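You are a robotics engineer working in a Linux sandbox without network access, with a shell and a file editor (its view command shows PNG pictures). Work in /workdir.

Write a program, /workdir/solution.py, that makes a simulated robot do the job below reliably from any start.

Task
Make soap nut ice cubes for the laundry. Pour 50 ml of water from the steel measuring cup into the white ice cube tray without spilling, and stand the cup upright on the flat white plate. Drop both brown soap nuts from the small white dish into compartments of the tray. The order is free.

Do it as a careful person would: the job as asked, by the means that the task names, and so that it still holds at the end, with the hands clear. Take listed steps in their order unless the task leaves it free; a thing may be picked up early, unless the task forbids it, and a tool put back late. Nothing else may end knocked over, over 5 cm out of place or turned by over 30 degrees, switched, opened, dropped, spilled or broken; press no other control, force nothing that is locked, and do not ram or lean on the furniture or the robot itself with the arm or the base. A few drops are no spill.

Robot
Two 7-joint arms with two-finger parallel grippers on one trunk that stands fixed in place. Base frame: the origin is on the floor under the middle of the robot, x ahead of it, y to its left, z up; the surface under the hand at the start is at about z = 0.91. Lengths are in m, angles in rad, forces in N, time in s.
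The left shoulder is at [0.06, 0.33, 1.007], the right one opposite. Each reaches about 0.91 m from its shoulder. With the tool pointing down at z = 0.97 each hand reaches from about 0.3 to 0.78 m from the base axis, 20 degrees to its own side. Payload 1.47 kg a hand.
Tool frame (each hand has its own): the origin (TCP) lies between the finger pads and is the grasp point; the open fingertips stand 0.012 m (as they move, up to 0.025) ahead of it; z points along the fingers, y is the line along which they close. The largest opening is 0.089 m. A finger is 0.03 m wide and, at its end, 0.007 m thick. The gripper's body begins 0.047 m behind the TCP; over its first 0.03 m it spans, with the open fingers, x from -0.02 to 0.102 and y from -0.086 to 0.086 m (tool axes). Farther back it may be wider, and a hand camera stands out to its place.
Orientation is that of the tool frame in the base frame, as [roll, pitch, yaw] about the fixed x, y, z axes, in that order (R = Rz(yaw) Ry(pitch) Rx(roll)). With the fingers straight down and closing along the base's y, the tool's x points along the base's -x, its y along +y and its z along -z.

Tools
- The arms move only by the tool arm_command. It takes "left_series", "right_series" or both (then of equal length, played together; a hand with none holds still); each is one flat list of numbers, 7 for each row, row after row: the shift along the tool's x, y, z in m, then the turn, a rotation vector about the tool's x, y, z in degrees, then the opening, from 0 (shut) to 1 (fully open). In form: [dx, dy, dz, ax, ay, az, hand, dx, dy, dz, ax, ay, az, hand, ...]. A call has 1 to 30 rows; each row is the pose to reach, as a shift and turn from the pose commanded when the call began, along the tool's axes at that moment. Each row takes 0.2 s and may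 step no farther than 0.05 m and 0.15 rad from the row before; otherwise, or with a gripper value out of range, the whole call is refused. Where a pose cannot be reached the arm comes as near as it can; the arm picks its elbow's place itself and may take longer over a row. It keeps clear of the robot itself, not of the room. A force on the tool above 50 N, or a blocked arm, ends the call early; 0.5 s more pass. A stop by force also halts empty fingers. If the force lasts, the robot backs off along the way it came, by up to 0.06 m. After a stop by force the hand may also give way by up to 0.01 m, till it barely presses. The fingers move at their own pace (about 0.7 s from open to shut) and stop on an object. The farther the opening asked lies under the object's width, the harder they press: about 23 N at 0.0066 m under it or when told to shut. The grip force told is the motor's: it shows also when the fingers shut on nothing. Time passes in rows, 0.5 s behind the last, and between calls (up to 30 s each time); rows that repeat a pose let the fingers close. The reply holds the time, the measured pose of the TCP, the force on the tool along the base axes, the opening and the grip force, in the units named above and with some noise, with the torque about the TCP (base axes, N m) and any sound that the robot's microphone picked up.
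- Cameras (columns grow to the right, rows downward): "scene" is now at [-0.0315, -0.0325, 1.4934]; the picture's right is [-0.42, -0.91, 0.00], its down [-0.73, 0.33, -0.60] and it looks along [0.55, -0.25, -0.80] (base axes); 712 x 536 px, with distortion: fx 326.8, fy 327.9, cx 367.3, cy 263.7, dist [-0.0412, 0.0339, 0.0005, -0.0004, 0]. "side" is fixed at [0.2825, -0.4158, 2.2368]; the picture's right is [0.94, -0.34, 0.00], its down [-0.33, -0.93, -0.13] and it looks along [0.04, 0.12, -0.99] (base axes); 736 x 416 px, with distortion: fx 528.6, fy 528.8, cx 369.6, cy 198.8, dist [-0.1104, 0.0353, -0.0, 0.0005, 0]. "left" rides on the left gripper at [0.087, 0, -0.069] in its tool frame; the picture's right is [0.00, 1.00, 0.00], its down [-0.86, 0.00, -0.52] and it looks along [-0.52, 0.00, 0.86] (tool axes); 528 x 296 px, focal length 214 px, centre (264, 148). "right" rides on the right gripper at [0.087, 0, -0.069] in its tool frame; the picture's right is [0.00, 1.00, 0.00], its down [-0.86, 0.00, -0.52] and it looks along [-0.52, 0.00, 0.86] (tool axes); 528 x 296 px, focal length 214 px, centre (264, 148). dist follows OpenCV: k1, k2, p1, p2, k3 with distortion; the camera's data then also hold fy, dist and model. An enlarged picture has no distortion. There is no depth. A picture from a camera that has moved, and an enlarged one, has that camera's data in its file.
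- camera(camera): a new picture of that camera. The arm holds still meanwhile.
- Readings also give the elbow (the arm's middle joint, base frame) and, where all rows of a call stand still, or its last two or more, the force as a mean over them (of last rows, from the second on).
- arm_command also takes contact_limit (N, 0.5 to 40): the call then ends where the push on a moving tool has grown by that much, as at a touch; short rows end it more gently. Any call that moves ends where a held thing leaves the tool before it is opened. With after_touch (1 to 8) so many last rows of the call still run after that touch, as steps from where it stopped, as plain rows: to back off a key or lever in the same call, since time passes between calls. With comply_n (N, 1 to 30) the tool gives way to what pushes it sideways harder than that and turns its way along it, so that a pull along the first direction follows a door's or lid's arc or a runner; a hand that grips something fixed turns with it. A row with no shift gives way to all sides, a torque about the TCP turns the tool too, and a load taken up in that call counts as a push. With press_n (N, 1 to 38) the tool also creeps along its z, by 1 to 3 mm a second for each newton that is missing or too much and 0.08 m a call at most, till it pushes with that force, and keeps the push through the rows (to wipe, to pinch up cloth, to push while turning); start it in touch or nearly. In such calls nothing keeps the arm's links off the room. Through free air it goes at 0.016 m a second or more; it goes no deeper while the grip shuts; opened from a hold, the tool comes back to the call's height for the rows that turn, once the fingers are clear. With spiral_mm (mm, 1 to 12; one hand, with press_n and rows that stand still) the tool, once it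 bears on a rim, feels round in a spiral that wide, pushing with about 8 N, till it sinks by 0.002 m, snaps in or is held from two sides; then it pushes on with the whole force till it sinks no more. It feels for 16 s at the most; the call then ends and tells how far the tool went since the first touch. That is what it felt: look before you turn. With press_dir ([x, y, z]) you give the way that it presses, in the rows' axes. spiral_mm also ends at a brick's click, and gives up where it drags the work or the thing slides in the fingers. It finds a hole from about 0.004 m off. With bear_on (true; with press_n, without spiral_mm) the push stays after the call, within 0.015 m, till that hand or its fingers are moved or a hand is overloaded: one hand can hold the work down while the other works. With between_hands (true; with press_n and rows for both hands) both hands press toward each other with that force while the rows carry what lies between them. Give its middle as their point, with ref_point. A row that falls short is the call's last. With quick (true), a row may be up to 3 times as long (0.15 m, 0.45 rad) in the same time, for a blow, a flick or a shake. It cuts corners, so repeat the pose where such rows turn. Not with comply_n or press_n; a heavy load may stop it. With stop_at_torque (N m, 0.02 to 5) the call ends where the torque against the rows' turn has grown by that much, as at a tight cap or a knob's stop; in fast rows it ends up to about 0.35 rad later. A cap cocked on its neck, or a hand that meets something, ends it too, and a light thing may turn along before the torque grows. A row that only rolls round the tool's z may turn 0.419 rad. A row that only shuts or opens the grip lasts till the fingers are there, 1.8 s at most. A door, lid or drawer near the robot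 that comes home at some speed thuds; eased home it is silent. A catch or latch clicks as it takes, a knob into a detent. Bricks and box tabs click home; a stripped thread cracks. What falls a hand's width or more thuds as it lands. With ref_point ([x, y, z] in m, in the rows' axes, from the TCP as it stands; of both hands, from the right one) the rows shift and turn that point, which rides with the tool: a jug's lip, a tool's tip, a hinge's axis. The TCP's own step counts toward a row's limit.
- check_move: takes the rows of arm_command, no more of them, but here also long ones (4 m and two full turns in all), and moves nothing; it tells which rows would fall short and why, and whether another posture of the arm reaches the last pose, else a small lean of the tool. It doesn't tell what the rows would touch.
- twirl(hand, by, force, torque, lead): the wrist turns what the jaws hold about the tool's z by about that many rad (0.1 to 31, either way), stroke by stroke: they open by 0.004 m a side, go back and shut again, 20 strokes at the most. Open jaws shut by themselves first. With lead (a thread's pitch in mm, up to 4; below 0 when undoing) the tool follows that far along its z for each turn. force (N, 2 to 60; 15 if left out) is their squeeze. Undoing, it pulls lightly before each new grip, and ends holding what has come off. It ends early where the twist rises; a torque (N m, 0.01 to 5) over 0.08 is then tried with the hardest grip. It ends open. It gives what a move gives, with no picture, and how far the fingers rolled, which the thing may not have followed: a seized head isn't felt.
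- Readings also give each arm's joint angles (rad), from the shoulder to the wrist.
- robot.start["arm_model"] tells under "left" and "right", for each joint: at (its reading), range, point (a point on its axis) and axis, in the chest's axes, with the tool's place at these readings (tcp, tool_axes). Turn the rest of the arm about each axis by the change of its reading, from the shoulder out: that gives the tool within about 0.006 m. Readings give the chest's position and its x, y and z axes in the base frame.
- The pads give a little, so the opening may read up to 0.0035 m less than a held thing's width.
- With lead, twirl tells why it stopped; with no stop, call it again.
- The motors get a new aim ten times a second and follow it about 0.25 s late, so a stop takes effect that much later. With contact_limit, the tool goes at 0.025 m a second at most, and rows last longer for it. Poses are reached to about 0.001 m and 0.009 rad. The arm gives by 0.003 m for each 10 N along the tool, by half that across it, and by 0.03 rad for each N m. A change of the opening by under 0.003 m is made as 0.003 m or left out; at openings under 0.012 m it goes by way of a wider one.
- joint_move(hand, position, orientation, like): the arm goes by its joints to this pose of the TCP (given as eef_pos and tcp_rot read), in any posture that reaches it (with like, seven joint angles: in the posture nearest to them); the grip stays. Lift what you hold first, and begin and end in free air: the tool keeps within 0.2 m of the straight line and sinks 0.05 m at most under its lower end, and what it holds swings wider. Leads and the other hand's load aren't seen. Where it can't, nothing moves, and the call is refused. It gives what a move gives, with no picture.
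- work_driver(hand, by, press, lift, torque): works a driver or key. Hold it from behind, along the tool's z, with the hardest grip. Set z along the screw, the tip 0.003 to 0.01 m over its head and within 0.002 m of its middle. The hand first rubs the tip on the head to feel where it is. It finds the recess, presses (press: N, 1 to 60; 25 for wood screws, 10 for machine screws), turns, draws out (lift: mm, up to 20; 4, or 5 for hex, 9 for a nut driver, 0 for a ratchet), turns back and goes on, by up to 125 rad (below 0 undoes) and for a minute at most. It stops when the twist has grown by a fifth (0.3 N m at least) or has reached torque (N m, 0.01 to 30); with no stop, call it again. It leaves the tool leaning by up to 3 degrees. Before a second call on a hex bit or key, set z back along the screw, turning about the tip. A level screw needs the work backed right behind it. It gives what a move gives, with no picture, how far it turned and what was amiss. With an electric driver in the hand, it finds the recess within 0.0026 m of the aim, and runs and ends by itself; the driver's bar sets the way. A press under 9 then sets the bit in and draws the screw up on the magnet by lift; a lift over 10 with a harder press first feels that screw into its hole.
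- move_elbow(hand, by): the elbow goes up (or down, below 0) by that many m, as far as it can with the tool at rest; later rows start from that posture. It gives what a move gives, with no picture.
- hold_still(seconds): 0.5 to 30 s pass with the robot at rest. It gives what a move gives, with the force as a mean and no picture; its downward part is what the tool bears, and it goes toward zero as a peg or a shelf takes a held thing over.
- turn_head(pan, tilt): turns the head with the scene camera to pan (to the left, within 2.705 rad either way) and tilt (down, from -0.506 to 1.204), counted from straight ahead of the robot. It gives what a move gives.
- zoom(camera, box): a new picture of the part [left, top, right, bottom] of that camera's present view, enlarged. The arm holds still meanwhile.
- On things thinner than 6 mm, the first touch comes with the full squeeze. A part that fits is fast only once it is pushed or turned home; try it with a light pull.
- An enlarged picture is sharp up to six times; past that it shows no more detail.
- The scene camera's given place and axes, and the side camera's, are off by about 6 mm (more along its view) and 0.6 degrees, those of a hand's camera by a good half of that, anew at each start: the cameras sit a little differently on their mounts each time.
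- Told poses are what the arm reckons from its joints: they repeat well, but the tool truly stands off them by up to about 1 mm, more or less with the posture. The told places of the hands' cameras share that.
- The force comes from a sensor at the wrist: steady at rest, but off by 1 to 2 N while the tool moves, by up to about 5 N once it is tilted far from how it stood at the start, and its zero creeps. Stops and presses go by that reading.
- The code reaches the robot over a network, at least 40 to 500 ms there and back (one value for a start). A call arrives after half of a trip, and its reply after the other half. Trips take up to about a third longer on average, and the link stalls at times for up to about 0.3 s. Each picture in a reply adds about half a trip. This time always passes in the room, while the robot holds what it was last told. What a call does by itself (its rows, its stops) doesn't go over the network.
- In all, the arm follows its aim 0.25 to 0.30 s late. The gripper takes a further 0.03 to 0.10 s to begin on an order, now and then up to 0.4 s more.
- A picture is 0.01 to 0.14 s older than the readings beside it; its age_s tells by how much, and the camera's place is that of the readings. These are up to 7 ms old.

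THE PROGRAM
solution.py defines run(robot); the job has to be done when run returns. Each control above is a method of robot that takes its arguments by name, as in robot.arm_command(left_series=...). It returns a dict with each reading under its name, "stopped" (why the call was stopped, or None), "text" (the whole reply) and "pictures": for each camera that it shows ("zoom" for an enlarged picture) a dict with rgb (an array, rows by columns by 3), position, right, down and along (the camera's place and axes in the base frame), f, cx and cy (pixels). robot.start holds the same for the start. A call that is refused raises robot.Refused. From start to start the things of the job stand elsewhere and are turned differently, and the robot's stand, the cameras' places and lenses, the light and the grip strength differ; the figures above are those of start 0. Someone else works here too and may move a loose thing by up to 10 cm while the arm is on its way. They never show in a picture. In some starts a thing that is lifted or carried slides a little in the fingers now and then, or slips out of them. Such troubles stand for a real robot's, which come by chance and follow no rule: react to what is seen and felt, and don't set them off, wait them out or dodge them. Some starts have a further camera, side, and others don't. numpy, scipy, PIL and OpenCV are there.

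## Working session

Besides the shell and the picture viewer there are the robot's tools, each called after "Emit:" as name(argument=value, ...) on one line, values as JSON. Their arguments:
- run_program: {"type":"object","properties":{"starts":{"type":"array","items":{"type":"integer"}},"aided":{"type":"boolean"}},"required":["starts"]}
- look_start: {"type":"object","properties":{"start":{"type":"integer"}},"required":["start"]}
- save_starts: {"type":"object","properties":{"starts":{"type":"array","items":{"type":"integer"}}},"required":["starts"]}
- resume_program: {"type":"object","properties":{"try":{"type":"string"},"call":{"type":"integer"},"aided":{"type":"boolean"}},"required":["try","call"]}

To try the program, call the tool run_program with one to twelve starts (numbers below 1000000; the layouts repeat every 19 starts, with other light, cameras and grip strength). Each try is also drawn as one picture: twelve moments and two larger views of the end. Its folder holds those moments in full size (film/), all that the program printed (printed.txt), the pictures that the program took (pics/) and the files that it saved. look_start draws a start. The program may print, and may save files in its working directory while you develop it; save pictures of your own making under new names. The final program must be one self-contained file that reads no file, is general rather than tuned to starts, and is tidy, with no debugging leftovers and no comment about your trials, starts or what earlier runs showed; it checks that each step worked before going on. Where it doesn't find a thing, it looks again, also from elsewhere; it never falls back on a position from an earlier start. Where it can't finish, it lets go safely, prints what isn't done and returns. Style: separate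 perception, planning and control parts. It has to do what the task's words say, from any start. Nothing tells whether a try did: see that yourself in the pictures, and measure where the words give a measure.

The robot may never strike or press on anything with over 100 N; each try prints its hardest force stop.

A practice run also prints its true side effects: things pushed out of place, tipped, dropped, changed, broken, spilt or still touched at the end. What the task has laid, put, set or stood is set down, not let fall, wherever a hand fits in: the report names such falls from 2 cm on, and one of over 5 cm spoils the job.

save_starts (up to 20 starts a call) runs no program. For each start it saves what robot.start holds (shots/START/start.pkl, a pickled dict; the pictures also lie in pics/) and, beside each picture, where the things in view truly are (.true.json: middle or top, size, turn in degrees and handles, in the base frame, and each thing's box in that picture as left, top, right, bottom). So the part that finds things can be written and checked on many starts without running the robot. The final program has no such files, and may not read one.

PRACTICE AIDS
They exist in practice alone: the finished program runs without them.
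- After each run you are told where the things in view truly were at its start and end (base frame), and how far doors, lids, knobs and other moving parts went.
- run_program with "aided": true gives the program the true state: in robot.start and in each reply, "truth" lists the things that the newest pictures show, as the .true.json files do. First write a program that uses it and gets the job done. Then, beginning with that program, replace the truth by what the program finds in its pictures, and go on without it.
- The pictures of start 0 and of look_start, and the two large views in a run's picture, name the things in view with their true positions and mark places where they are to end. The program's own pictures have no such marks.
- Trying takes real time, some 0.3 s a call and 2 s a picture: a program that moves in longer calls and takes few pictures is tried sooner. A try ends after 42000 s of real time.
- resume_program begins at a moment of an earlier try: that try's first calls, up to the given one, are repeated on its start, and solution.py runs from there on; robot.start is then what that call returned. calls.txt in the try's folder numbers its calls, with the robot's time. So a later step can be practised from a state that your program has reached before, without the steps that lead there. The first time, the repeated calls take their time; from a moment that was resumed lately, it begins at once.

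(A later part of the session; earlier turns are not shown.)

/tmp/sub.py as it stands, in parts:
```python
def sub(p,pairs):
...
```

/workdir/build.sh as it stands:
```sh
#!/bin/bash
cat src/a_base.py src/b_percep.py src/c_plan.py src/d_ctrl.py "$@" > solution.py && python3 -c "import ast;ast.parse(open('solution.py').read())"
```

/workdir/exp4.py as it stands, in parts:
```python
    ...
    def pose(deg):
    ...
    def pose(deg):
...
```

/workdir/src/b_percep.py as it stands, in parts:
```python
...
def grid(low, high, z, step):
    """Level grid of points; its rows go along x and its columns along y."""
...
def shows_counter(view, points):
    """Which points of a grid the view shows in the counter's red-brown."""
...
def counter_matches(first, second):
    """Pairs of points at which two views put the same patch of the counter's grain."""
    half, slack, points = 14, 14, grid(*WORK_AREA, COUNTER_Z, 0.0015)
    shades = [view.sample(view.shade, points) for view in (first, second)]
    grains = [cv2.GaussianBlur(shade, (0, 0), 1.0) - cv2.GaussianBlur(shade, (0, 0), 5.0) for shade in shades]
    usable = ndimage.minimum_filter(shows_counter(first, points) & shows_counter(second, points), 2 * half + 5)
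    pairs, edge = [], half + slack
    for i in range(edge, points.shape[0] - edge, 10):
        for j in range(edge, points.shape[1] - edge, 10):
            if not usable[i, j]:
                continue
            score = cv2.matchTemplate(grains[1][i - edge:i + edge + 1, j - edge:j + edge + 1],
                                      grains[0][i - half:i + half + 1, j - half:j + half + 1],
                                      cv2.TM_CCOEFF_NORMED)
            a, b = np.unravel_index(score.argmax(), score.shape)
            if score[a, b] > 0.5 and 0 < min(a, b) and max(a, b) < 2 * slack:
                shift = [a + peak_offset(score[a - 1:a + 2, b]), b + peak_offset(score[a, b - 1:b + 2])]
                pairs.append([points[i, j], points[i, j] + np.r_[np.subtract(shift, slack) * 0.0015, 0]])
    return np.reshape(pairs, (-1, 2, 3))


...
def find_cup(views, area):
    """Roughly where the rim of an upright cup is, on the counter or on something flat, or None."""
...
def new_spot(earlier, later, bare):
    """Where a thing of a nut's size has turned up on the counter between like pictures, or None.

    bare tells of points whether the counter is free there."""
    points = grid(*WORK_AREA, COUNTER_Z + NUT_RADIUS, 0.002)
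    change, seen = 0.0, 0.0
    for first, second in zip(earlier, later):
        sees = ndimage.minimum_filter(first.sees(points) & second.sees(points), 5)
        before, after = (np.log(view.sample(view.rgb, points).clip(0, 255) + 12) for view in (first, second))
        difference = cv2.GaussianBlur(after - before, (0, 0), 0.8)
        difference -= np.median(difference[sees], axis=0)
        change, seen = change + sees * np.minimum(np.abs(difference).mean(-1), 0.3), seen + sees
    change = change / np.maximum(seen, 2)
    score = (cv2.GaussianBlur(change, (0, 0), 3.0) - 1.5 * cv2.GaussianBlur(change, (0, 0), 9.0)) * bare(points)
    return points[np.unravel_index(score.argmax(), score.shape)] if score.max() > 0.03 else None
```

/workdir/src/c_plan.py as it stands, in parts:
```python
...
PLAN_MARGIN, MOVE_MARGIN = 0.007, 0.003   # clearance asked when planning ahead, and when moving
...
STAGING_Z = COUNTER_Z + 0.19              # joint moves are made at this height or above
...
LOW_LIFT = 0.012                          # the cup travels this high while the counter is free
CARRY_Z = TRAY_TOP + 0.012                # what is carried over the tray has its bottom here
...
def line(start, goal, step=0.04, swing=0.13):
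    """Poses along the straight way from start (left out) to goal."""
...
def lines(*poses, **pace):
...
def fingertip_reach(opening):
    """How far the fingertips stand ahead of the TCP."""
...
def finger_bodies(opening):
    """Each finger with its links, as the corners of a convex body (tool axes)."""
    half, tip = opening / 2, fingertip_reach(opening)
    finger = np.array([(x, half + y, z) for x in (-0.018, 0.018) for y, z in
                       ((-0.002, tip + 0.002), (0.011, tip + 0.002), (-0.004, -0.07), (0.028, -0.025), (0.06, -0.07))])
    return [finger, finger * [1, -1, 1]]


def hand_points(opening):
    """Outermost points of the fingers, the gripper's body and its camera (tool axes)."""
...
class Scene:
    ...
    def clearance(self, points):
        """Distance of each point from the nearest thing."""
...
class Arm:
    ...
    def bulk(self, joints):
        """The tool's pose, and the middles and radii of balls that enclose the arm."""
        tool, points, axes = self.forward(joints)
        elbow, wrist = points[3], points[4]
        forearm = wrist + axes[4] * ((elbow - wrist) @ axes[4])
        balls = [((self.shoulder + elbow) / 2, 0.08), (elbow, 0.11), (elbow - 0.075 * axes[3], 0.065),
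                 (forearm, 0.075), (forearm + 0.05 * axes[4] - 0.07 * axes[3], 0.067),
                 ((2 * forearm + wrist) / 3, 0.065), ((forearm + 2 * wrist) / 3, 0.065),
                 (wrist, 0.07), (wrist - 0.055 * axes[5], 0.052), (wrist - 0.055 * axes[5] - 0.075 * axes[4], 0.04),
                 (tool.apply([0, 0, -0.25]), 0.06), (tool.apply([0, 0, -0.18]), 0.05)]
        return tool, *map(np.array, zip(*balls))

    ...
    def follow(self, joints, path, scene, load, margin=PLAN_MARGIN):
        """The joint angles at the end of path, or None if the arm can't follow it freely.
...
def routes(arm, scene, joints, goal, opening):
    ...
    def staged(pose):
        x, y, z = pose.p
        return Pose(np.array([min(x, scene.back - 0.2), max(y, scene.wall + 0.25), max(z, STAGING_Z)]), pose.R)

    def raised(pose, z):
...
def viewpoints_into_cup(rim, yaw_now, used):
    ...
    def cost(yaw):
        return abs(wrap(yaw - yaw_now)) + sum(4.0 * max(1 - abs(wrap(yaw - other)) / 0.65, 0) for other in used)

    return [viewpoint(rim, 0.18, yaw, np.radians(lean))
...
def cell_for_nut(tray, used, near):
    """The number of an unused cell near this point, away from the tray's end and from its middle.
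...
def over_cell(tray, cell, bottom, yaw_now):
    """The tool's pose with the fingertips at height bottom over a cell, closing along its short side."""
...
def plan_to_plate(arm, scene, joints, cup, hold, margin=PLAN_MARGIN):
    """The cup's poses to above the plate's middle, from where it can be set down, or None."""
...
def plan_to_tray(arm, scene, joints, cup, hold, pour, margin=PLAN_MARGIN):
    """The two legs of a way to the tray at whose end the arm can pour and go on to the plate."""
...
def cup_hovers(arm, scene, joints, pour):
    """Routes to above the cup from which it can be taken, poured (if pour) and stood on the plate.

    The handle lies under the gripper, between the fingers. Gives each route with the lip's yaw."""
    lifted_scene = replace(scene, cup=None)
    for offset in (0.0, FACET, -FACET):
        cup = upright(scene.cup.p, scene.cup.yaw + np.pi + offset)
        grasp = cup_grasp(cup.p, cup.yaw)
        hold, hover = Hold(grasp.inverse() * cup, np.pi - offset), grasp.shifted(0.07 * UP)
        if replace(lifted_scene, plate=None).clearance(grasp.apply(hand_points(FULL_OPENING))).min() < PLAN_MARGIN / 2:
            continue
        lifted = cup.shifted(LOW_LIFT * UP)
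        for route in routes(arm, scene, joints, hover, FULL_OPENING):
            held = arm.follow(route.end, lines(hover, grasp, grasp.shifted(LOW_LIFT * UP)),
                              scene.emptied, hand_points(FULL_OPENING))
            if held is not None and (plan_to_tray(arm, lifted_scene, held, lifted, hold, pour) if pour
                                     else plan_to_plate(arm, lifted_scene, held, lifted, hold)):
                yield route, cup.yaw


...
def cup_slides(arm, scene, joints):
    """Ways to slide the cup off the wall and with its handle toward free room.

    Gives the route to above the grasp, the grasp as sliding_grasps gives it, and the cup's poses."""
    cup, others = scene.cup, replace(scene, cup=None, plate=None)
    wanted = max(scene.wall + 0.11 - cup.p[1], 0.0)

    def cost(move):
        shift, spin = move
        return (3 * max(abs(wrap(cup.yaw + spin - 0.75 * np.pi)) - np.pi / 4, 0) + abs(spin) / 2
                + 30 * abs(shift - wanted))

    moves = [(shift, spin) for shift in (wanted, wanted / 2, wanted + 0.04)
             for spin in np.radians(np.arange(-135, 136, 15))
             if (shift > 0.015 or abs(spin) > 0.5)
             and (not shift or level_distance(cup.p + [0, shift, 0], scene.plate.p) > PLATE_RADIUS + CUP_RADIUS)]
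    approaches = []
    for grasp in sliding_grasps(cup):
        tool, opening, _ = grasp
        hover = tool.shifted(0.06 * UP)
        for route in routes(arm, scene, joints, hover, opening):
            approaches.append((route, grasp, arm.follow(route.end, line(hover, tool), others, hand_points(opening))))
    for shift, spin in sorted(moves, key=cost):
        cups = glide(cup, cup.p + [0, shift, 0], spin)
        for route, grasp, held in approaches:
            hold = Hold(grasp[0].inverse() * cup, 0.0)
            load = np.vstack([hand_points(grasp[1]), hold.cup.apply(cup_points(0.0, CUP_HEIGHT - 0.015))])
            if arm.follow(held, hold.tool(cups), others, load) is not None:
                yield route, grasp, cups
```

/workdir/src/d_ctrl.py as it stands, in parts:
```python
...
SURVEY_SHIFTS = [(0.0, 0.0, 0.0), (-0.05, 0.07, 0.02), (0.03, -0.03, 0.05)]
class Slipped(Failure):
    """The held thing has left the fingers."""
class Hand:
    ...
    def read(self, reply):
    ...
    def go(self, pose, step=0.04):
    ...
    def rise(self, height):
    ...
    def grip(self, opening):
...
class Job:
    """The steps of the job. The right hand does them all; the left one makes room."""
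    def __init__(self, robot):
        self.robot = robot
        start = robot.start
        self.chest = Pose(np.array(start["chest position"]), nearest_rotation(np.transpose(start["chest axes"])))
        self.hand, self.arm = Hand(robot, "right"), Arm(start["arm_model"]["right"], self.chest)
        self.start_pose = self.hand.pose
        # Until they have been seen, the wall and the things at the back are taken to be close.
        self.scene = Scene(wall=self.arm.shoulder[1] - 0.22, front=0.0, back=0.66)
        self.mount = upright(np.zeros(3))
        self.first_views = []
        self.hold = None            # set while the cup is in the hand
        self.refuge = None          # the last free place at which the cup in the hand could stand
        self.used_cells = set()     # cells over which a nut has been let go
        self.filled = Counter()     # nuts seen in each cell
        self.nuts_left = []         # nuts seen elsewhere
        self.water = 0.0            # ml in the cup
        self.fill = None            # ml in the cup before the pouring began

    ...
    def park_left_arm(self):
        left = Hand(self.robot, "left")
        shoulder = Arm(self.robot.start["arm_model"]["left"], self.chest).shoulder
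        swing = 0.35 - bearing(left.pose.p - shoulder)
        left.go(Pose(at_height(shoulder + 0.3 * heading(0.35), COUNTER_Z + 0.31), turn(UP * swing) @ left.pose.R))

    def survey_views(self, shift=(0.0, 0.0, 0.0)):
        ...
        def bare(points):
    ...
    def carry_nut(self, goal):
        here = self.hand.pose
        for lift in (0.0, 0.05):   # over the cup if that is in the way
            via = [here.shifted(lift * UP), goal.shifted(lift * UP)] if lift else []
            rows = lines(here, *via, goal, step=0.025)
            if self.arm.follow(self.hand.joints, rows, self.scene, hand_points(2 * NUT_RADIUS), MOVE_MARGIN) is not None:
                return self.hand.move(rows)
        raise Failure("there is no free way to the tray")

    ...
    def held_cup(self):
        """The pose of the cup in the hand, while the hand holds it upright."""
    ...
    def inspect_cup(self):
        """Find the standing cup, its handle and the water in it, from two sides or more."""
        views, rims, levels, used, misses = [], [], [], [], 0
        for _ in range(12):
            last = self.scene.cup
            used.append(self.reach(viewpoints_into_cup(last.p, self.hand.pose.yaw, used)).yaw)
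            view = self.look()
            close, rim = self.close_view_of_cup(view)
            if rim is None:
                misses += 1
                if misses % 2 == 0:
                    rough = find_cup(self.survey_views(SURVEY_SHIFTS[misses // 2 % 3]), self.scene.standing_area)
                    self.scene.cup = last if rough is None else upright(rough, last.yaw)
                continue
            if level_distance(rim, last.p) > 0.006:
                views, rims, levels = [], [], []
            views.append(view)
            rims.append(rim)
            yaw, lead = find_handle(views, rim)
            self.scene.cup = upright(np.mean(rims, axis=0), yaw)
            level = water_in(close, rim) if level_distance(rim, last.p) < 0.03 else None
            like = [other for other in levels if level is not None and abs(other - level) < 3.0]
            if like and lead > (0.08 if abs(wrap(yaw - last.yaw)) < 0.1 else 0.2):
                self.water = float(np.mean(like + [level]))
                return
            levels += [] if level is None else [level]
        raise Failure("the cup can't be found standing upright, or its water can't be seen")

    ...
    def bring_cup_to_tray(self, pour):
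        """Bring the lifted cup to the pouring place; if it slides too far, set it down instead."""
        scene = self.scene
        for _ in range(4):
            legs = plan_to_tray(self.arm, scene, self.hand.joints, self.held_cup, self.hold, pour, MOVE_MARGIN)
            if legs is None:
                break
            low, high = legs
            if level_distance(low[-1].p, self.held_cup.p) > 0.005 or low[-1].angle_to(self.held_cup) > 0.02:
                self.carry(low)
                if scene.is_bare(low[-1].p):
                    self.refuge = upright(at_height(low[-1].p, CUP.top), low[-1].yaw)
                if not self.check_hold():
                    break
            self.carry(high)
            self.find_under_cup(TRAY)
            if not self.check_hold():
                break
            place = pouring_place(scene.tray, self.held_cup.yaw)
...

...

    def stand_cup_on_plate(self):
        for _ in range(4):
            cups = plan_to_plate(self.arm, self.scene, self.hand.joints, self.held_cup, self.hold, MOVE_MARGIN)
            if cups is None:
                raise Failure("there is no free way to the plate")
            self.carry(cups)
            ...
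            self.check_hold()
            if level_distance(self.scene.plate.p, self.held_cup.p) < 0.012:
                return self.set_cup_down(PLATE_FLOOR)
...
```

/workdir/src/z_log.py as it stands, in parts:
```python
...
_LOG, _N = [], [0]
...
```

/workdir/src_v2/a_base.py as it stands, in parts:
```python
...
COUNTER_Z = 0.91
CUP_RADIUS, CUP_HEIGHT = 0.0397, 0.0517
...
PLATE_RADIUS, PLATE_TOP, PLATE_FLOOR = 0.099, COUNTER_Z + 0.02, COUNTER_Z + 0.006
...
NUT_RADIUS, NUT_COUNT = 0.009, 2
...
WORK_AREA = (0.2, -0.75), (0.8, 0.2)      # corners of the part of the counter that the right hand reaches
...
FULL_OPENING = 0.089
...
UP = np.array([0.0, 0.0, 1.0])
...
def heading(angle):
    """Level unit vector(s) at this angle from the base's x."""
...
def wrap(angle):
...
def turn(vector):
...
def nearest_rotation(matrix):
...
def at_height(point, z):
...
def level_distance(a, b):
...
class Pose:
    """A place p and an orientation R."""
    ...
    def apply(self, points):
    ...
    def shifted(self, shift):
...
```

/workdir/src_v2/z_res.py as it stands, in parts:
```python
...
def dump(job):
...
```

```bash
cd /workdir && python3 - <<'E'
exec(open('/tmp/sub.py').read())
sub('src/b_percep.py',[
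('''    usable = ndimage.minimum_filter(shows_counter(first, points) & shows_counter(second, points), 2 * half + 5)
''','''    usable = shows_counter(first, points) & shows_counter(second, points)
    usable = ndimage.minimum_filter(usable, 2 * half + 5)
'''),
('''    score = (cv2.GaussianBlur(change, (0, 0), 3.0) - 1.5 * cv2.GaussianBlur(change, (0, 0), 9.0)) * bare(points)
''','''    score = cv2.GaussianBlur(change, (0, 0), 3.0) - 1.5 * cv2.GaussianBlur(change, (0, 0), 9.0)
    score *= bare(points)
'''),
])
sub('src/c_plan.py',[
(('''    finger = np.array([(x, half + y, z) for x in (-0.018, 0.018)''','''    return [finger, finger'''),
'''    profile = (-0.002, tip + 0.002), (0.011, tip + 0.002), (-0.004, -0.07), (0.028, -0.025), (0.06, -0.07)
    finger = np.array([(x, half + y, z) for x in (-0.018, 0.018) for y, z in profile])
'''),
('''        elbow, wrist = points[3], points[4]
''','''        elbow, wrist, wrist_side = points[3], points[4], points[4] - 0.055 * axes[5]
'''),
('''(wrist, 0.07), (wrist - 0.055 * axes[5], 0.052), (wrist - 0.055 * axes[5] - 0.075 * axes[4], 0.04),''',
 '''(wrist, 0.07), (wrist_side, 0.052), (wrist_side - 0.075 * axes[4], 0.04),'''),
('''        x, y, z = pose.p
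        return Pose(np.array([min(x, scene.back - 0.2), max(y, scene.wall + 0.25), max(z, STAGING_Z)]), pose.R)
''','''        low, high = [-np.inf, scene.wall + 0.25, STAGING_Z], [scene.back - 0.2, np.inf, np.inf]
        return Pose(np.clip(pose.p, low, high), pose.R)
'''),
('''        return abs(wrap(yaw - yaw_now)) + sum(4.0 * max(1 - abs(wrap(yaw - other)) / 0.65, 0) for other in used)
''','''        likeness = sum(max(1 - abs(wrap(yaw - other)) / 0.65, 0) for other in used)
        return abs(wrap(yaw - yaw_now)) + 4.0 * likeness
'''),
('''    lifted_scene = replace(scene, cup=None)
''','''    lifted_scene, hand = replace(scene, cup=None), hand_points(FULL_OPENING)
'''),
('''.clearance(grasp.apply(hand_points(FULL_OPENING))).min() < PLAN_MARGIN / 2:''','''.clearance(grasp.apply(hand)).min() < PLAN_MARGIN / 2:'''),
('''            held = arm.follow(route.end, lines(hover, grasp, grasp.shifted(LOW_LIFT * UP)),
                              scene.emptied, hand_points(FULL_OPENING))
''','''            rows = lines(hover, grasp, grasp.shifted(LOW_LIFT * UP))
            held = arm.follow(route.end, rows, scene.emptied, hand)
'''),
(('''    moves = [(shift, spin) for shift in (wanted, wanted / 2, wanted + 0.04)''','''    approaches = []'''),
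'''    def off_plate(shift):
        return not shift or level_distance(cup.p + [0, shift, 0], scene.plate.p) > PLATE_RADIUS + CUP_RADIUS

    moves = [(shift, spin) for shift in filter(off_plate, (wanted, wanted / 2, wanted + 0.04))
             for spin in np.radians(np.arange(-135, 136, 15)) if shift > 0.015 or abs(spin) > 0.5]
'''),
('''            approaches.append((route, grasp, arm.follow(route.end, line(hover, tool), others, hand_points(opening))))
''','''            held = arm.follow(route.end, line(hover, tool), others, hand_points(opening))
            approaches.append((route, grasp, held))
'''),
])
sub('src/d_ctrl.py',[
('''        self.chest = Pose(np.array(start["chest position"]), nearest_rotation(np.transpose(start["chest axes"])))
''','''        chest_axes = nearest_rotation(np.transpose(start["chest axes"]))
        self.chest = Pose(np.array(start["chest position"]), chest_axes)
'''),
('''        left.go(Pose(at_height(shoulder + 0.3 * heading(0.35), COUNTER_Z + 0.31), turn(UP * swing) @ left.pose.R))
''','''        aside = at_height(shoulder + 0.3 * heading(0.35), COUNTER_Z + 0.31)
        left.go(Pose(aside, turn(UP * swing) @ left.pose.R))
'''),
('''        here = self.hand.pose
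        for lift''','''        here, load = self.hand.pose, hand_points(2 * NUT_RADIUS)
        for lift'''),
('''self.scene, hand_points(2 * NUT_RADIUS), MOVE_MARGIN) is not None:''','''self.scene, load, MOVE_MARGIN) is not None:'''),
('''                    rough = find_cup(self.survey_views(SURVEY_SHIFTS[misses // 2 % 3]), self.scene.standing_area)
''','''                    wide_views = self.survey_views(SURVEY_SHIFTS[misses // 2 % 3])
                    rough = find_cup(wide_views, self.scene.standing_area)
'''),
('''        scene = self.scene
        for _ in range(4):
            legs = plan_to_tray(self.arm, scene, self.hand.joints, self.held_cup, self.hold, pour, MOVE_MARGIN)
''','''        arm, scene = self.arm, self.scene
        for _ in range(4):
            legs = plan_to_tray(arm, scene, self.hand.joints, self.held_cup, self.hold, pour, MOVE_MARGIN)
'''),
('''    def stand_cup_on_plate(self):
        for _ in range(4):
            cups = plan_to_plate(self.arm, self.scene, self.hand.joints, self.held_cup, self.hold, MOVE_MARGIN)
''','''    def stand_cup_on_plate(self):
        arm, scene = self.arm, self.scene
        for _ in range(4):
            cups = plan_to_plate(arm, scene, self.hand.joints, self.held_cup, self.hold, MOVE_MARGIN)
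'''),
('''            if level_distance(self.scene.plate.p, self.held_cup.p) < 0.012:''','''            if level_distance(scene.plate.p, self.held_cup.p) < 0.012:'''),
])
E
./build.sh && awk 'length>110{print FILENAME": "FNR": "length": "$0}' src/[a-d]_*.py; nproc; time python3 /tmp/t6.py
```

```text
2
0 ---- --0-J--30- VJ0--40 slide 0.000 -120J lean 0 V--20--60 | handle 170 lip 16 pour 15 rel 105 rows 5,13 low 0.06 1s
1 J--- --0--J-30- VJ0-40 | handle 174 lip -6 pour -23 rel 75 rows 6,16 low 0.08 0s
2 J--- --0----30- V-0-40 | handle -128 lip 26 pour -34 rel -120 rows 14,17 low 0.06 0s
3 J--- --0--J-30- V-60J100 slide 0.064 75J lean 0 V-100-60 | handle 91 lip -89J pour -142 rel -60 rows 13,16 low 0.09 1s
4 -J-J J-0----30- VJ60-100 slide 0.055 0 lean 0 V-120J160 | handle 120 lip -60J pour -0 rel 90 rows 14,15 low 0.11 1s
5 J--- --0--J-30- VJ0-40 | handle -163 lip -9 pour 0 rel 90 rows 7,15 low 0.12 0s
6 ---- --0--J-30- VJ20-60 | handle -7 lip -161J pour -14 rel 75 rows 31,15 low 0.11 0s
7 -J-J J-0----30- VJ60-100 slide 0.064 15 lean 0 V-100-60 | handle 96 lip -84 pour -2 rel 90 rows 18,15 low 0.15 1s
8 J--- --0----30- V-0-40 slide 0.000 135 lean 0 V-100-60 | handle 94 lip -86 pour 0 rel 90 rows 19,14 low 0.04 1s
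9 ---- --0J---30- V-0-40 | handle -148 lip 32J pour 24 rel -75 rows 4,14 low 0.04 0s
10 J--- --0----30- V-60-100 slide 0.064 0J lean 0 VJ140J-180 | handle 142 lip -38 pour 7 rel -90 rows 11,14 low 0.16 1s
11 J--- --0----30- V-0-40 | handle 171 lip -9 pour -18 rel 75 rows 4,16 low 0.03 0s
12 -J-J J-0----30- VJ0--40 | handle -107 lip 47J pour 0 rel 90 rows 12,14 low 0.06 0s
14 -J-J -J0----30- VJ0-40 | handle 171 lip -9 pour -15 rel 90 rows 7,15 low 0.12 0s
15 ---J J-0----30- V-0-40 | handle -129 lip 51J pour 0 rel 90 rows 12,14 low 0.01 0s
16 J--- --0--J-30- VJ60-100 slide 0.054 0J lean 0 V--180J140 | handle 172 lip -8 pour 7 rel 90 rows 6,15 low 0.08 1s
17 J--- --0--J-30- V-0--40 slide 0.000 135J lean 26 V-100-140 | handle 97 lip -83J pour -24 rel -120 rows 14,16 low 0.03 1s
18 J--- --0--J-30- VJ0-40 | handle 93 lip -87 pour -9 rel 90 rows 18,15 low 0.13 0s
real	0m10.379s
user	0m10.496s
sys	0m0.060s
```

```bash
cd /workdir && cat > src/z_stray.py <<'E'


import zlib, pickle
_drop = Job.drop_nut
def _d(self):
    if getattr(self, "_done", False): return _drop(self)
    self._done = True
    rng = np.random.default_rng(zlib.crc32(self.robot.start["pictures"]["right"]["rgb"].tobytes()))
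    hand, scene = self.hand, self.scene
    hand.rise(max(CARRY_Z + fingertip_reach(0.0) - hand.pose.p[2], 0.005))
    goal = over_cell(scene.tray, cell_for_nut(scene.tray, set(), hand.pose.p), CARRY_Z, hand.pose.yaw)
    ps = [p for p in np.linspace(hand.pose.p, goal.p, 60) if level_distance(p, scene.dish.p) > 0.075]
    p = ps[int(rng.uniform(0, 0.9) * len(ps))]
    hand.go(Pose(p, hand.pose.R)); hand.grip(hand.width + 0.014); hand.rise(0.02); hand.grip(0.0)
    _LOG.append(f"LET FALL at {p.round(3)}")
    raise Slipped("test")
Job.drop_nut = _d
_ns = new_spot
def new_spot(a, b, bare):
    pickle.dump(([(v.rgb.astype(np.uint8), v.camera.p, v.camera.R, v.free) for v in a + b], bare(grid(*WORK_AREA, COUNTER_Z + NUT_RADIUS, 0.002))), open(f"spot{int(_N[0])}.pkl", "wb"))
    return _ns(a, b, bare)
Job.pour_water = lambda self: None
E
./build.sh src/z_log.py src/z_stray.py
```

```text
(no output)
```

Emit:
run_program(starts=[1045,1046,1048,1052,1054,1057], aided=true)

```text
start 1045: the program ran to its end; ended at 62 s after 44 calls; force stops 0; side effects: none; picture: runs/028_start1045/film.png
truly, at the start (base frame, m): measuring cup middle [0.321, -0.5, 0.936], turned -70.0 degrees; ice cube tray middle [0.35, -0.2, 0.926], turned -90.0 degrees; side plate middle [0.555, -0.285, 0.92], turned -90.0 degrees; soap nut middle [0.475, -0.112, 0.923], turned -115.0 degrees; soap nut middle [0.518, -0.125, 0.924], turned 156.0 degrees; whipping disc middle [0.497, 0.007, 0.942], turned to -0.0 degrees (shut 0.0, open 360.0); soap nut dish middle [0.486, -0.104, 0.925], turned -89.0 degrees; blender foot middle [0.574, 0.007, 0.941], turned -90.0 degrees; kitchen scale tare button middle [0.5, -0.529, 0.929], slid to -0.0 (shut 0.0, open 0.002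); kitchen scale middle [0.59, -0.48, 0.919], turned -94.0 degrees
truly, at the end (base frame, m): measuring cup middle [0.321, -0.5, 0.936], turned -70.0 degrees; ice cube tray middle [0.35, -0.2, 0.926], turned -90.0 degrees; side plate middle [0.555, -0.285, 0.92], turned -90.0 degrees; soap nut middle [0.361, -0.129, 0.921], turned -1.0 degrees; soap nut middle [0.378, -0.135, 0.922], turned -173.0 degrees; soap nut dish middle [0.486, -0.104, 0.925], turned -89.0 degrees; whipping disc middle [0.497, 0.007, 0.942], turned to -0.0 degrees (shut 0.0, open 360.0); blender foot middle [0.574, 0.007, 0.941], turned -90.0 degrees; glass bowl middle [0.635, 0.25, 0.97], turned -90.0 degrees; paper towel middle [0.605, 0.584, 0.914], its own corners [[0.485, 0.684, 0.91], [0.497, 0.473, 0.914], [0.722, 0.484, 0.911], [0.709, 0.703, 0.91]], 96% lying open
truly, parts that move: whipping disc turns from 0 (shut) to 360 (open) degrees: -0 at the start, -0 to -0 on the way, -0 at the end; kitchen scale tare button slides from 0 (shut) to 2 (open) mm: -0 at the start, -0 to -0 on the way, -0 at the end; kettle lid turns from 0 (shut) to 82 (open) degrees: -0 at the start, -0 to -0 on the way, -0 at the end; blender high speed button slides from 0 (shut) to 3 (open) mm: -0 at the start, -0 to -0 on the way, -0 at the end; blender low speed button slides from 0 (shut) to 3 (open) mm: -0 at the start, -0 to -0 on the way, -0 at the end
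Soap nuts in the tray: 2. Water poured: about 0 ml.
Not done: the water in the tray is not 50 ml.

start 1046: the program ran to its end; ended at 255 s after 182 calls; force stops 0; side effects: none; picture: runs/028_start1046/film.png
truly, at the start (base frame, m): measuring cup middle [0.345, -0.51, 0.936], turned 174.0 degrees; ice cube tray middle [0.312, -0.244, 0.926], turned -98.0 degrees; side plate middle [0.555, -0.285, 0.92], turned -90.0 degrees; soap nut middle [0.473, -0.108, 0.923], turned -99.0 degrees; soap nut middle [0.518, -0.125, 0.924], turned 156.0 degrees; whipping disc middle [0.497, 0.007, 0.942], turned to -0.0 degrees (shut 0.0, open 360.0); soap nut dish middle [0.486, -0.104, 0.925], turned -89.0 degrees; blender foot middle [0.574, 0.007, 0.941], turned -90.0 degrees
truly, at the end (base frame, m): measuring cup middle [0.345, -0.51, 0.936], turned 174.0 degrees; ice cube tray middle [0.314, -0.242, 0.926], turned -98.0 degrees; side plate middle [0.555, -0.285, 0.92], turned -90.0 degrees; soap nut middle [0.376, -0.195, 0.918], turned -85.0 degrees; soap nut middle [0.349, -0.17, 0.921], turned -114.0 degrees; soap nut dish middle [0.485, -0.105, 0.925], turned -90.0 degrees; measuring jug middle [0.745, -0.26, 0.982], turned 110.0 degrees; whipping disc middle [0.497, 0.007, 0.942], turned to -0.0 degrees (shut 0.0, open 360.0); kitchen scale middle [0.59, -0.48, 0.919], turned -94.0 degrees; blender foot middle [0.574, 0.007, 0.941], turned -90.0 degrees; kitchen scale tare button middle [0.5, -0.529, 0.929], slid to -0.0 (shut 0.0, open 0.002); glass bowl middle [0.635, 0.25, 0.97], turned -90.0 degrees; paper towel middle [0.605, 0.584, 0.914], its own corners [[0.485, 0.684, 0.91], [0.497, 0.473, 0.914], [0.722, 0.484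, 0.911], [0.709, 0.703, 0.91]], 96% lying open
truly, parts that move: whipping disc turns from 0 (shut) to 360 (open) degrees: -0 at the start, -0 to -0 on the way, -0 at the end; kitchen scale tare button slides from 0 (shut) to 2 (open) mm: -0 at the start, -0 to -0 on the way, -0 at the end; kettle lid turns from 0 (shut) to 82 (open) degrees: -0 at the start, -0 to -0 on the way, -0 at the end; blender high speed button slides from 0 (shut) to 3 (open) mm: -0 at the start, -0 to -0 on the way, -0 at the end; blender low speed button slides from 0 (shut) to 3 (open) mm: -0 at the start, -0 to -0 on the way, -0 at the end; kettle switch turns from 0 (shut) to 14 (open) degrees: 0 at the start, 0 to 0 on the way, 0 at the end; top drawer slides from 0 (shut) to 635 (open) mm: 0 at the start, 0 to 0 on the way, 0 at the end
Soap nuts in the tray: 1. Water poured: about 0 ml.
Not done: dropping both soap nuts into the tray (the hand can't get to where it is needed).
Not done: the water in the tray is not 50 ml.

start 1048: the program ran to its end; ended at 63 s after 40 calls; force stops 0; side effects: none; picture: runs/028_start1048/film.png
truly, at the start (base frame, m): measuring cup middle [0.339, -0.554, 0.936], turned 16.0 degrees; ice cube tray middle [0.353, -0.219, 0.926], turned -82.0 degrees; side plate middle [0.605, -0.285, 0.92], turned -90.0 degrees; soap nut middle [0.524, -0.111, 0.923], turned -107.0 degrees; soap nut middle [0.567, -0.125, 0.924], turned 157.0 degrees; whipping disc middle [0.547, 0.007, 0.942], turned to -0.0 degrees (shut 0.0, open 360.0); soap nut dish middle [0.536, -0.104, 0.925], turned -89.0 degrees; blender foot middle [0.624, 0.007, 0.941], turned -90.0 degrees
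truly, at the end (base frame, m): measuring cup middle [0.339, -0.554, 0.936], turned 16.0 degrees; ice cube tray middle [0.353, -0.219, 0.926], turned -82.0 degrees; side plate middle [0.605, -0.285, 0.92], turned -90.0 degrees; soap nut middle [0.357, -0.141, 0.922], turned 47.0 degrees; soap nut middle [0.369, -0.153, 0.921], turned 10.0 degrees; soap nut dish middle [0.536, -0.103, 0.925], turned -89.0 degrees; whipping disc middle [0.547, 0.007, 0.942], turned to -0.0 degrees (shut 0.0, open 360.0); blender foot middle [0.624, 0.007, 0.941], turned -90.0 degrees
truly, parts that move: whipping disc turns from 0 (shut) to 360 (open) degrees: -0 at the start, -0 to -0 on the way, -0 at the end; kitchen scale tare button slides from 0 (shut) to 2 (open) mm: -0 at the start, -0 to -0 on the way, -0 at the end; blender high speed button slides from 0 (shut) to 3 (open) mm: -0 at the start, -0 to -0 on the way, -0 at the end
Soap nuts in the tray: 2. Water poured: about 0 ml.
Not done: the water in the tray is not 50 ml.

start 1052: the program ran to its end; ended at 128 s after 75 calls; force stops 0; side effects: none; picture: runs/028_start1052/film.png
truly, at the start (base frame, m): measuring cup middle [0.396, -0.573, 0.936], turned 81.0 degrees; ice cube tray middle [0.311, -0.206, 0.926], turned -92.0 degrees; side plate middle [0.605, -0.335, 0.92], turned -90.0 degrees; soap nut middle [0.524, -0.161, 0.923], turned -107.0 degrees; soap nut middle [0.567, -0.175, 0.924], turned 157.0 degrees; whipping disc middle [0.547, -0.043, 0.942], turned to -0.0 degrees (shut 0.0, open 360.0); soap nut dish middle [0.536, -0.154, 0.925], turned -89.0 degrees; kitchen scale tare button middle [0.55, -0.579, 0.929], slid to -0.0 (shut 0.0, open 0.002); blender foot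 middle [0.624, -0.043, 0.941], turned -90.0 degrees; kitchen scale middle [0.64, -0.53, 0.919], turned -94.0 degrees
truly, at the end (base frame, m): measuring cup middle [0.396, -0.573, 0.936], turned 81.0 degrees; ice cube tray middle [0.311, -0.206, 0.926], turned -92.0 degrees; side plate middle [0.605, -0.335, 0.92], turned -90.0 degrees; soap nut middle [0.295, -0.133, 0.921], turned -160.0 degrees; soap nut middle [0.339, -0.137, 0.921], turned -32.0 degrees; soap nut dish middle [0.536, -0.154, 0.925], turned -89.0 degrees; whipping disc middle [0.547, -0.043, 0.942], turned to -0.0 degrees (shut 0.0, open 360.0); blender foot middle [0.624, -0.043, 0.941], turned -90.0 degrees; paper towel middle [0.655, 0.534, 0.914], its own corners [[0.535, 0.634, 0.91], [0.547, 0.423, 0.914], [0.772, 0.434, 0.911], [0.759, 0.653, 0.91]], 96% lying open
truly, parts that move: whipping disc turns from 0 (shut) to 360 (open) degrees: -0 at the start, -0 to -0 on the way, -0 at the end; kitchen scale tare button slides from 0 (shut) to 2 (open) mm: -0 at the start, -0 to -0 on the way, -0 at the end; blender high speed button slides from 0 (shut) to 3 (open) mm: -0 at the start, -0 to -0 on the way, -0 at the end; blender low speed button slides from 0 (shut) to 3 (open) mm: -0 at the start, -0 to -0 on the way, -0 at the end; kettle lid turns from 0 (shut) to 82 (open) degrees: -0 at the start, -0 to -0 on the way, -0 at the end; kettle switch turns from 0 (shut) to 14 (open) degrees: 0 at the start, 0 to 0 on the way, 0 at the end; top drawer slides from 0 (shut) to 635 (open) mm: 0 at the start, 0 to 0 on the way, 0 at the end
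Soap nuts in the tray: 2. Water poured: about 0 ml.
Not done: the water in the tray is not 50 ml.

start 1054: the program ran to its end; ended at 504 s after 385 calls; force stops 0; side effects: none; picture: runs/028_start1054/film.png
truly, at the start (base frame, m): measuring cup middle [0.342, -0.263, 0.936], turned -148.0 degrees; ice cube tray middle [0.375, 0.001, 0.926], turned 99.0 degrees; side plate middle [0.605, -0.235, 0.92], turned -90.0 degrees; soap nut middle [0.523, -0.058, 0.923], turned -99.0 degrees; soap nut middle [0.568, -0.075, 0.924], turned 156.0 degrees; whipping disc middle [0.547, 0.057, 0.942], turned to -0.0 degrees (shut 0.0, open 360.0); soap nut dish middle [0.536, -0.054, 0.925], turned -89.0 degrees; blender foot middle [0.624, 0.057, 0.941], turned -90.0 degrees
truly, at the end (base frame, m): measuring cup middle [0.342, -0.263, 0.936], turned -148.0 degrees; ice cube tray middle [0.374, 0.004, 0.926], turned 98.0 degrees; side plate middle [0.605, -0.235, 0.92], turned -90.0 degrees; soap nut middle [0.371, -0.065, 0.922], turned -12.0 degrees; soap nut middle [0.404, -0.066, 0.923], turned 81.0 degrees; soap nut dish middle [0.536, -0.052, 0.925], turned -88.0 degrees; whipping disc middle [0.547, 0.057, 0.942], turned to -0.0 degrees (shut 0.0, open 360.0); blender foot middle [0.624, 0.057, 0.941], turned -90.0 degrees; glass bowl middle [0.685, 0.3, 0.97], turned -90.0 degrees
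truly, parts that move: whipping disc turns from 0 (shut) to 360 (open) degrees: -0 at the start, -0 to -0 on the way, -0 at the end; kitchen scale tare button slides from 0 (shut) to 2 (open) mm: -0 at the start, -0 to -0 on the way, -0 at the end; blender high speed button slides from 0 (shut) to 3 (open) mm: -0 at the start, -0 to -0 on the way, -0 at the end; blender low speed button slides from 0 (shut) to 3 (open) mm: -0 at the start, -0 to -0 on the way, -0 at the end; kettle switch turns from 0 (shut) to 14 (open) degrees: 0 at the start, 0 to 0 on the way, 0 at the end
Soap nuts in the tray: 2. Water poured: about 0 ml.
Not done: the water in the tray is not 50 ml.

start 1057: the program ran to its end; ended at 85 s after 54 calls; force stops 0; side effects: none; picture: runs/028_start1057/film.png
truly, at the start (base frame, m): measuring cup middle [0.322, -0.444, 0.936], turned -107.0 degrees; ice cube tray middle [0.4, -0.15, 0.926], turned -90.0 degrees; side plate middle [0.605, -0.235, 0.92], turned -90.0 degrees; soap nut middle [0.525, -0.062, 0.923], turned -115.0 degrees; soap nut middle [0.568, -0.075, 0.924], turned 156.0 degrees; whipping disc middle [0.547, 0.057, 0.942], turned to -0.0 degrees (shut 0.0, open 360.0); soap nut dish middle [0.536, -0.054, 0.925], turned -89.0 degrees; blender foot middle [0.624, 0.057, 0.941], turned -90.0 degrees
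truly, at the end (base frame, m): measuring cup middle [0.322, -0.444, 0.936], turned -107.0 degrees; ice cube tray middle [0.4, -0.15, 0.926], turned -90.0 degrees; side plate middle [0.605, -0.235, 0.92], turned -90.0 degrees; soap nut middle [0.411, -0.075, 0.922], turned -88.0 degrees; soap nut middle [0.427, -0.085, 0.923], turned -168.0 degrees; soap nut dish middle [0.536, -0.054, 0.925], turned -89.0 degrees; whipping disc middle [0.547, 0.057, 0.942], turned to -0.0 degrees (shut 0.0, open 360.0); blender foot middle [0.624, 0.057, 0.941], turned -90.0 degrees; glass bowl middle [0.685, 0.3, 0.97], turned -90.0 degrees
truly, parts that move: whipping disc turns from 0 (shut) to 360 (open) degrees: -0 at the start, -0 to -0 on the way, -0 at the end; kitchen scale tare button slides from 0 (shut) to 2 (open) mm: -0 at the start, -0 to -0 on the way, -0 at the end; blender high speed button slides from 0 (shut) to 3 (open) mm: -0 at the start, -0 to -0 on the way, -0 at the end; blender low speed button slides from 0 (shut) to 3 (open) mm: -0 at the start, -0 to -0 on the way, -0 at the end
Soap nuts in the tray: 2. Water poured: about 0 ml.
Not done: the water in the tray is not 50 ml.
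```

```bash
cd /workdir; for s in 1045 1046 1052; do echo == $s; grep -v "^update" runs/028_start$s/log.txt | cut -c1-140 | head -70; done
```

```text
== 1045
21.9 calibrate() [(0.0003,-0.0000,0.0034|-0),211]
21.9 find_wall() -0.6120
21.9 find_front() 0.2280
21.9 find_cup() [0.306, -0.46, 0.9617]
21.9 find_handle() [-1.1868,0.6812]
21.9 survey() 
29.8 nuts_in_round() [[0.4761, -0.1114, 0.924],[0.5189, -0.1238, 0.924]]
31.6 nuts_in_round() [[0.4757, -0.111, 0.924],[0.5189, -0.1245, 0.924]]
34.5 feel((0.4757,-0.1110,0.9410|0)) 0.0010
grip 0.000 -> 0.0185 at (0.4763,-0.1102,0.9411|0)
35.7 pick_nut([[0.4761, -0.1114, 0.924],[0.5189, -0.1238, 0.924]]) True
grip 0.033 -> 0.0329 at (0.4015,-0.1248,0.9797|0)
grip 0.000 -> 0.0000 at (0.4007,-0.1249,0.9994|0)
LET FALL at [ 0.402 -0.125  0.979]
45.1 nuts_in_round() [[0.5192, -0.1243, 0.924]]
47.2 nuts_in_round() [[0.5193, -0.1237, 0.924]]
50.3 feel((0.5159,-0.1217,0.9410|-30)) 0.0003
grip 0.000 -> 0.0155 at (0.5161,-0.1216,0.9409|-30)
51.7 pick_nut([[0.5192, -0.1243, 0.924]]) True
57.5 feel((0.3730,-0.1309,0.9700|0)) 0.0005
grip 0.029 -> 0.0300 at (0.3725,-0.1308,0.9703|0)
60.1 drop_nut() 10
61.9 nuts_at_tray() [[10,10],[]]
61.9 move_nuts() 
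== 1046
18.8 calibrate() [(-0.0038,-0.0046,-0.0023|0),451]
18.8 find_wall() -0.6100
18.8 find_front() 0.1000
18.8 find_cup() [0.388, -0.514, 0.9617]
18.8 find_handle() [3.0369,0.7403]
18.8 survey() 
24.6 nuts_in_round() [[0.4733, -0.1072, 0.924],[0.518, -0.1237, 0.924]]
26.5 nuts_in_round() [[0.4736, -0.1066, 0.924],[0.5178, -0.124, 0.924]]
29.5 feel((0.4736,-0.1066,0.9410|0)) 0.0009
grip 0.000 -> 0.0171 at (0.4737,-0.1063,0.9417|-0)
30.9 pick_nut([[0.4733, -0.1072, 0.924],[0.518, -0.1237, 0.924]]) True
grip 0.031 -> 0.0307 at (0.3889,-0.1528,0.9778|-0)
grip 0.000 -> 0.0000 at (0.3882,-0.1530,0.9985|-0)
LET FALL at [ 0.388 -0.152  0.979]
40.8 nuts_in_round() [[0.518, -0.1237, 0.924]]
44.9 nuts_in_round() [[0.5174, -0.1237, 0.924]]
48.1 feel((0.5139,-0.1217,0.9410|-30)) 0.0007
grip 0.000 -> 0.0151 at (0.5140,-0.1216,0.9407|-30)
49.5 pick_nut([[0.518, -0.1237, 0.924]]) True
56.0 feel((0.3438,-0.1774,0.9700|-8)) 0.0001
grip 0.029 -> 0.0287 at (0.3438,-0.1774,0.9702|-8)
58.7 drop_nut() 10
60.6 nuts_at_tray() [[10],[]]
63.0 nuts_in_round() []
65.7 nuts_at_tray() [[10],[]]
67.7 nuts_at_tray() [[10],[]]
69.7 nuts_at_tray() [[10],[]]
72.6 nuts_in_round() []
84.1 new_spot() [0.376, -0.202, 0.919]
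89.7 feel((0.3799,-0.2030,0.9360|-15)) 0.0307
grip 0.038 -> 0.0377 at (0.3803,-0.2026,0.9678|-15)
93.4 pick_nut([[0.376, -0.202, 0.919]]) False
95.2 nuts_in_round() []
97.8 nuts_at_tray() [[10],[]]
100.0 nuts_at_tray() [[10],[]]
102.0 nuts_at_tray() [[10],[]]
104.8 nuts_in_round() []
116.2 new_spot() [0.376, -0.204, 0.919]
121.7 feel((0.3799,-0.2050,0.9360|-15)) 0.0309
grip 0.038 -> 0.0377 at (0.3795,-0.2050,0.9678|-15)
125.4 pick_nut([[0.376, -0.204, 0.919]]) False
127.2 nuts_in_round() []
129.8 nuts_at_tray() [[10],[]]
131.8 nuts_at_tray() [[10],[]]
133.8 nuts_at_tray() [[10],[]]
136.6 nuts_in_round() []
149.3 new_spot() [0.53, 0.064, 0.919]
155.8 feel((0.5300,0.0640,0.9360|0)) 0.0067
grip 0.000 -> 0.0000 at (0.5299,0.0643,0.9435|0)
grip 0.038 -> 0.0380 at (0.5299,0.0643,0.9435|0)
161.3 pick_nut([[0.53, 0.064, 0.919]]) False
163.4 nuts_in_round() []
166.2 nuts_at_tray() [[10],[]]
168.2 nuts_at_tray() [[10],[]]
170.2 nuts_at_tray() [[10],[]]
173.0 nuts_in_round() []
184.6 new_spot() [0.378, -0.204, 0.919]
190.2 feel((0.3819,-0.2050,0.9360|-15)) 0.0311
grip 0.038 -> 0.0383 at (0.3820,-0.2050,0.9681|-15)
194.0 pick_nut([[0.378, -0.204, 0.919]]) False
195.8 nuts_in_round() []
198.3 nuts_at_tray() [[10],[]]
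200.3 nuts_at_tray() [[10],[]]
202.4 nuts_at_tray() [[10],[]]
205.2 nuts_in_round() []
216.7 new_spot() [0.342, -0.548, 0.919]
pick_nut RAISED Failure the hand can't get to where it is needed
move_nuts RAISED Failure the hand can't get to where it is needed
grip 0.089 -> 0.0887 at (0.3799,-0.2805,1.1304|70)
220.4 let_go() 
== 1052
25.4 calibrate() [(-0.0006,-0.0029,-0.0022|0),591]
25.4 find_wall() -0.6620
25.4 find_front() 0.2780
25.4 find_cup() [0.392, -0.61, 0.9677]
25.4 find_handle() [1.4137,0.5207]
25.4 survey() 
33.0 nuts_in_round() [[0.525, -0.1598, 0.924],[0.5676, -0.1732, 0.924]]
38.2 nuts_in_round() [[0.5255, -0.1598, 0.924],[0.5676, -0.1737, 0.924]]
42.2 feel((0.5255,-0.1598,0.9410|0)) 0.0004
grip 0.000 -> 0.0176 at (0.5255,-0.1597,0.9408|0)
43.8 pick_nut([[0.525, -0.1598, 0.924],[0.5676, -0.1732, 0.924]]) True
grip 0.032 -> 0.0312 at (0.4262,-0.1482,0.9792|0)
grip 0.000 -> 0.0000 at (0.4261,-0.1481,0.9995|0)
LET FALL at [ 0.427 -0.148  0.979]
55.2 nuts_in_round() [[0.5679, -0.1735, 0.924]]
58.1 nuts_in_round() [[0.5677, -0.173, 0.924]]
62.0 feel((0.5642,-0.1710,0.9410|-30)) 0.0004
grip 0.000 -> 0.0152 at (0.5643,-0.1712,0.9410|-30)
63.4 pick_nut([[0.5679, -0.1735, 0.924]]) True
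71.6 feel((0.3361,-0.1365,0.9700|-1)) 0.0011
grip 0.029 -> 0.0288 at (0.3358,-0.1360,0.9704|-1)
74.7 drop_nut() 10
76.7 nuts_at_tray() [[10],[]]
79.8 nuts_in_round() []
82.7 nuts_at_tray() [[10],[]]
85.2 nuts_at_tray() [[10],[]]
87.8 nuts_at_tray() [[10],[]]
91.8 nuts_in_round() []
105.4 new_spot() [0.456, -0.104, 0.919]
113.4 feel((0.4560,-0.1040,0.9360|-30)) 0.0004
grip 0.000 -> 0.0173 at (0.4564,-0.1039,0.9365|-30)
114.8 pick_nut([[0.456, -0.104, 0.919]]) True
122.3 feel((0.2919,-0.1351,0.9700|-1)) 0.0002
grip 0.031 -> 0.0317 at (0.2924,-0.1350,0.9703|-1)
125.5 drop_nut() 11
127.5 nuts_at_tray() [[11,10],[]]
127.5 move_nuts() 
```

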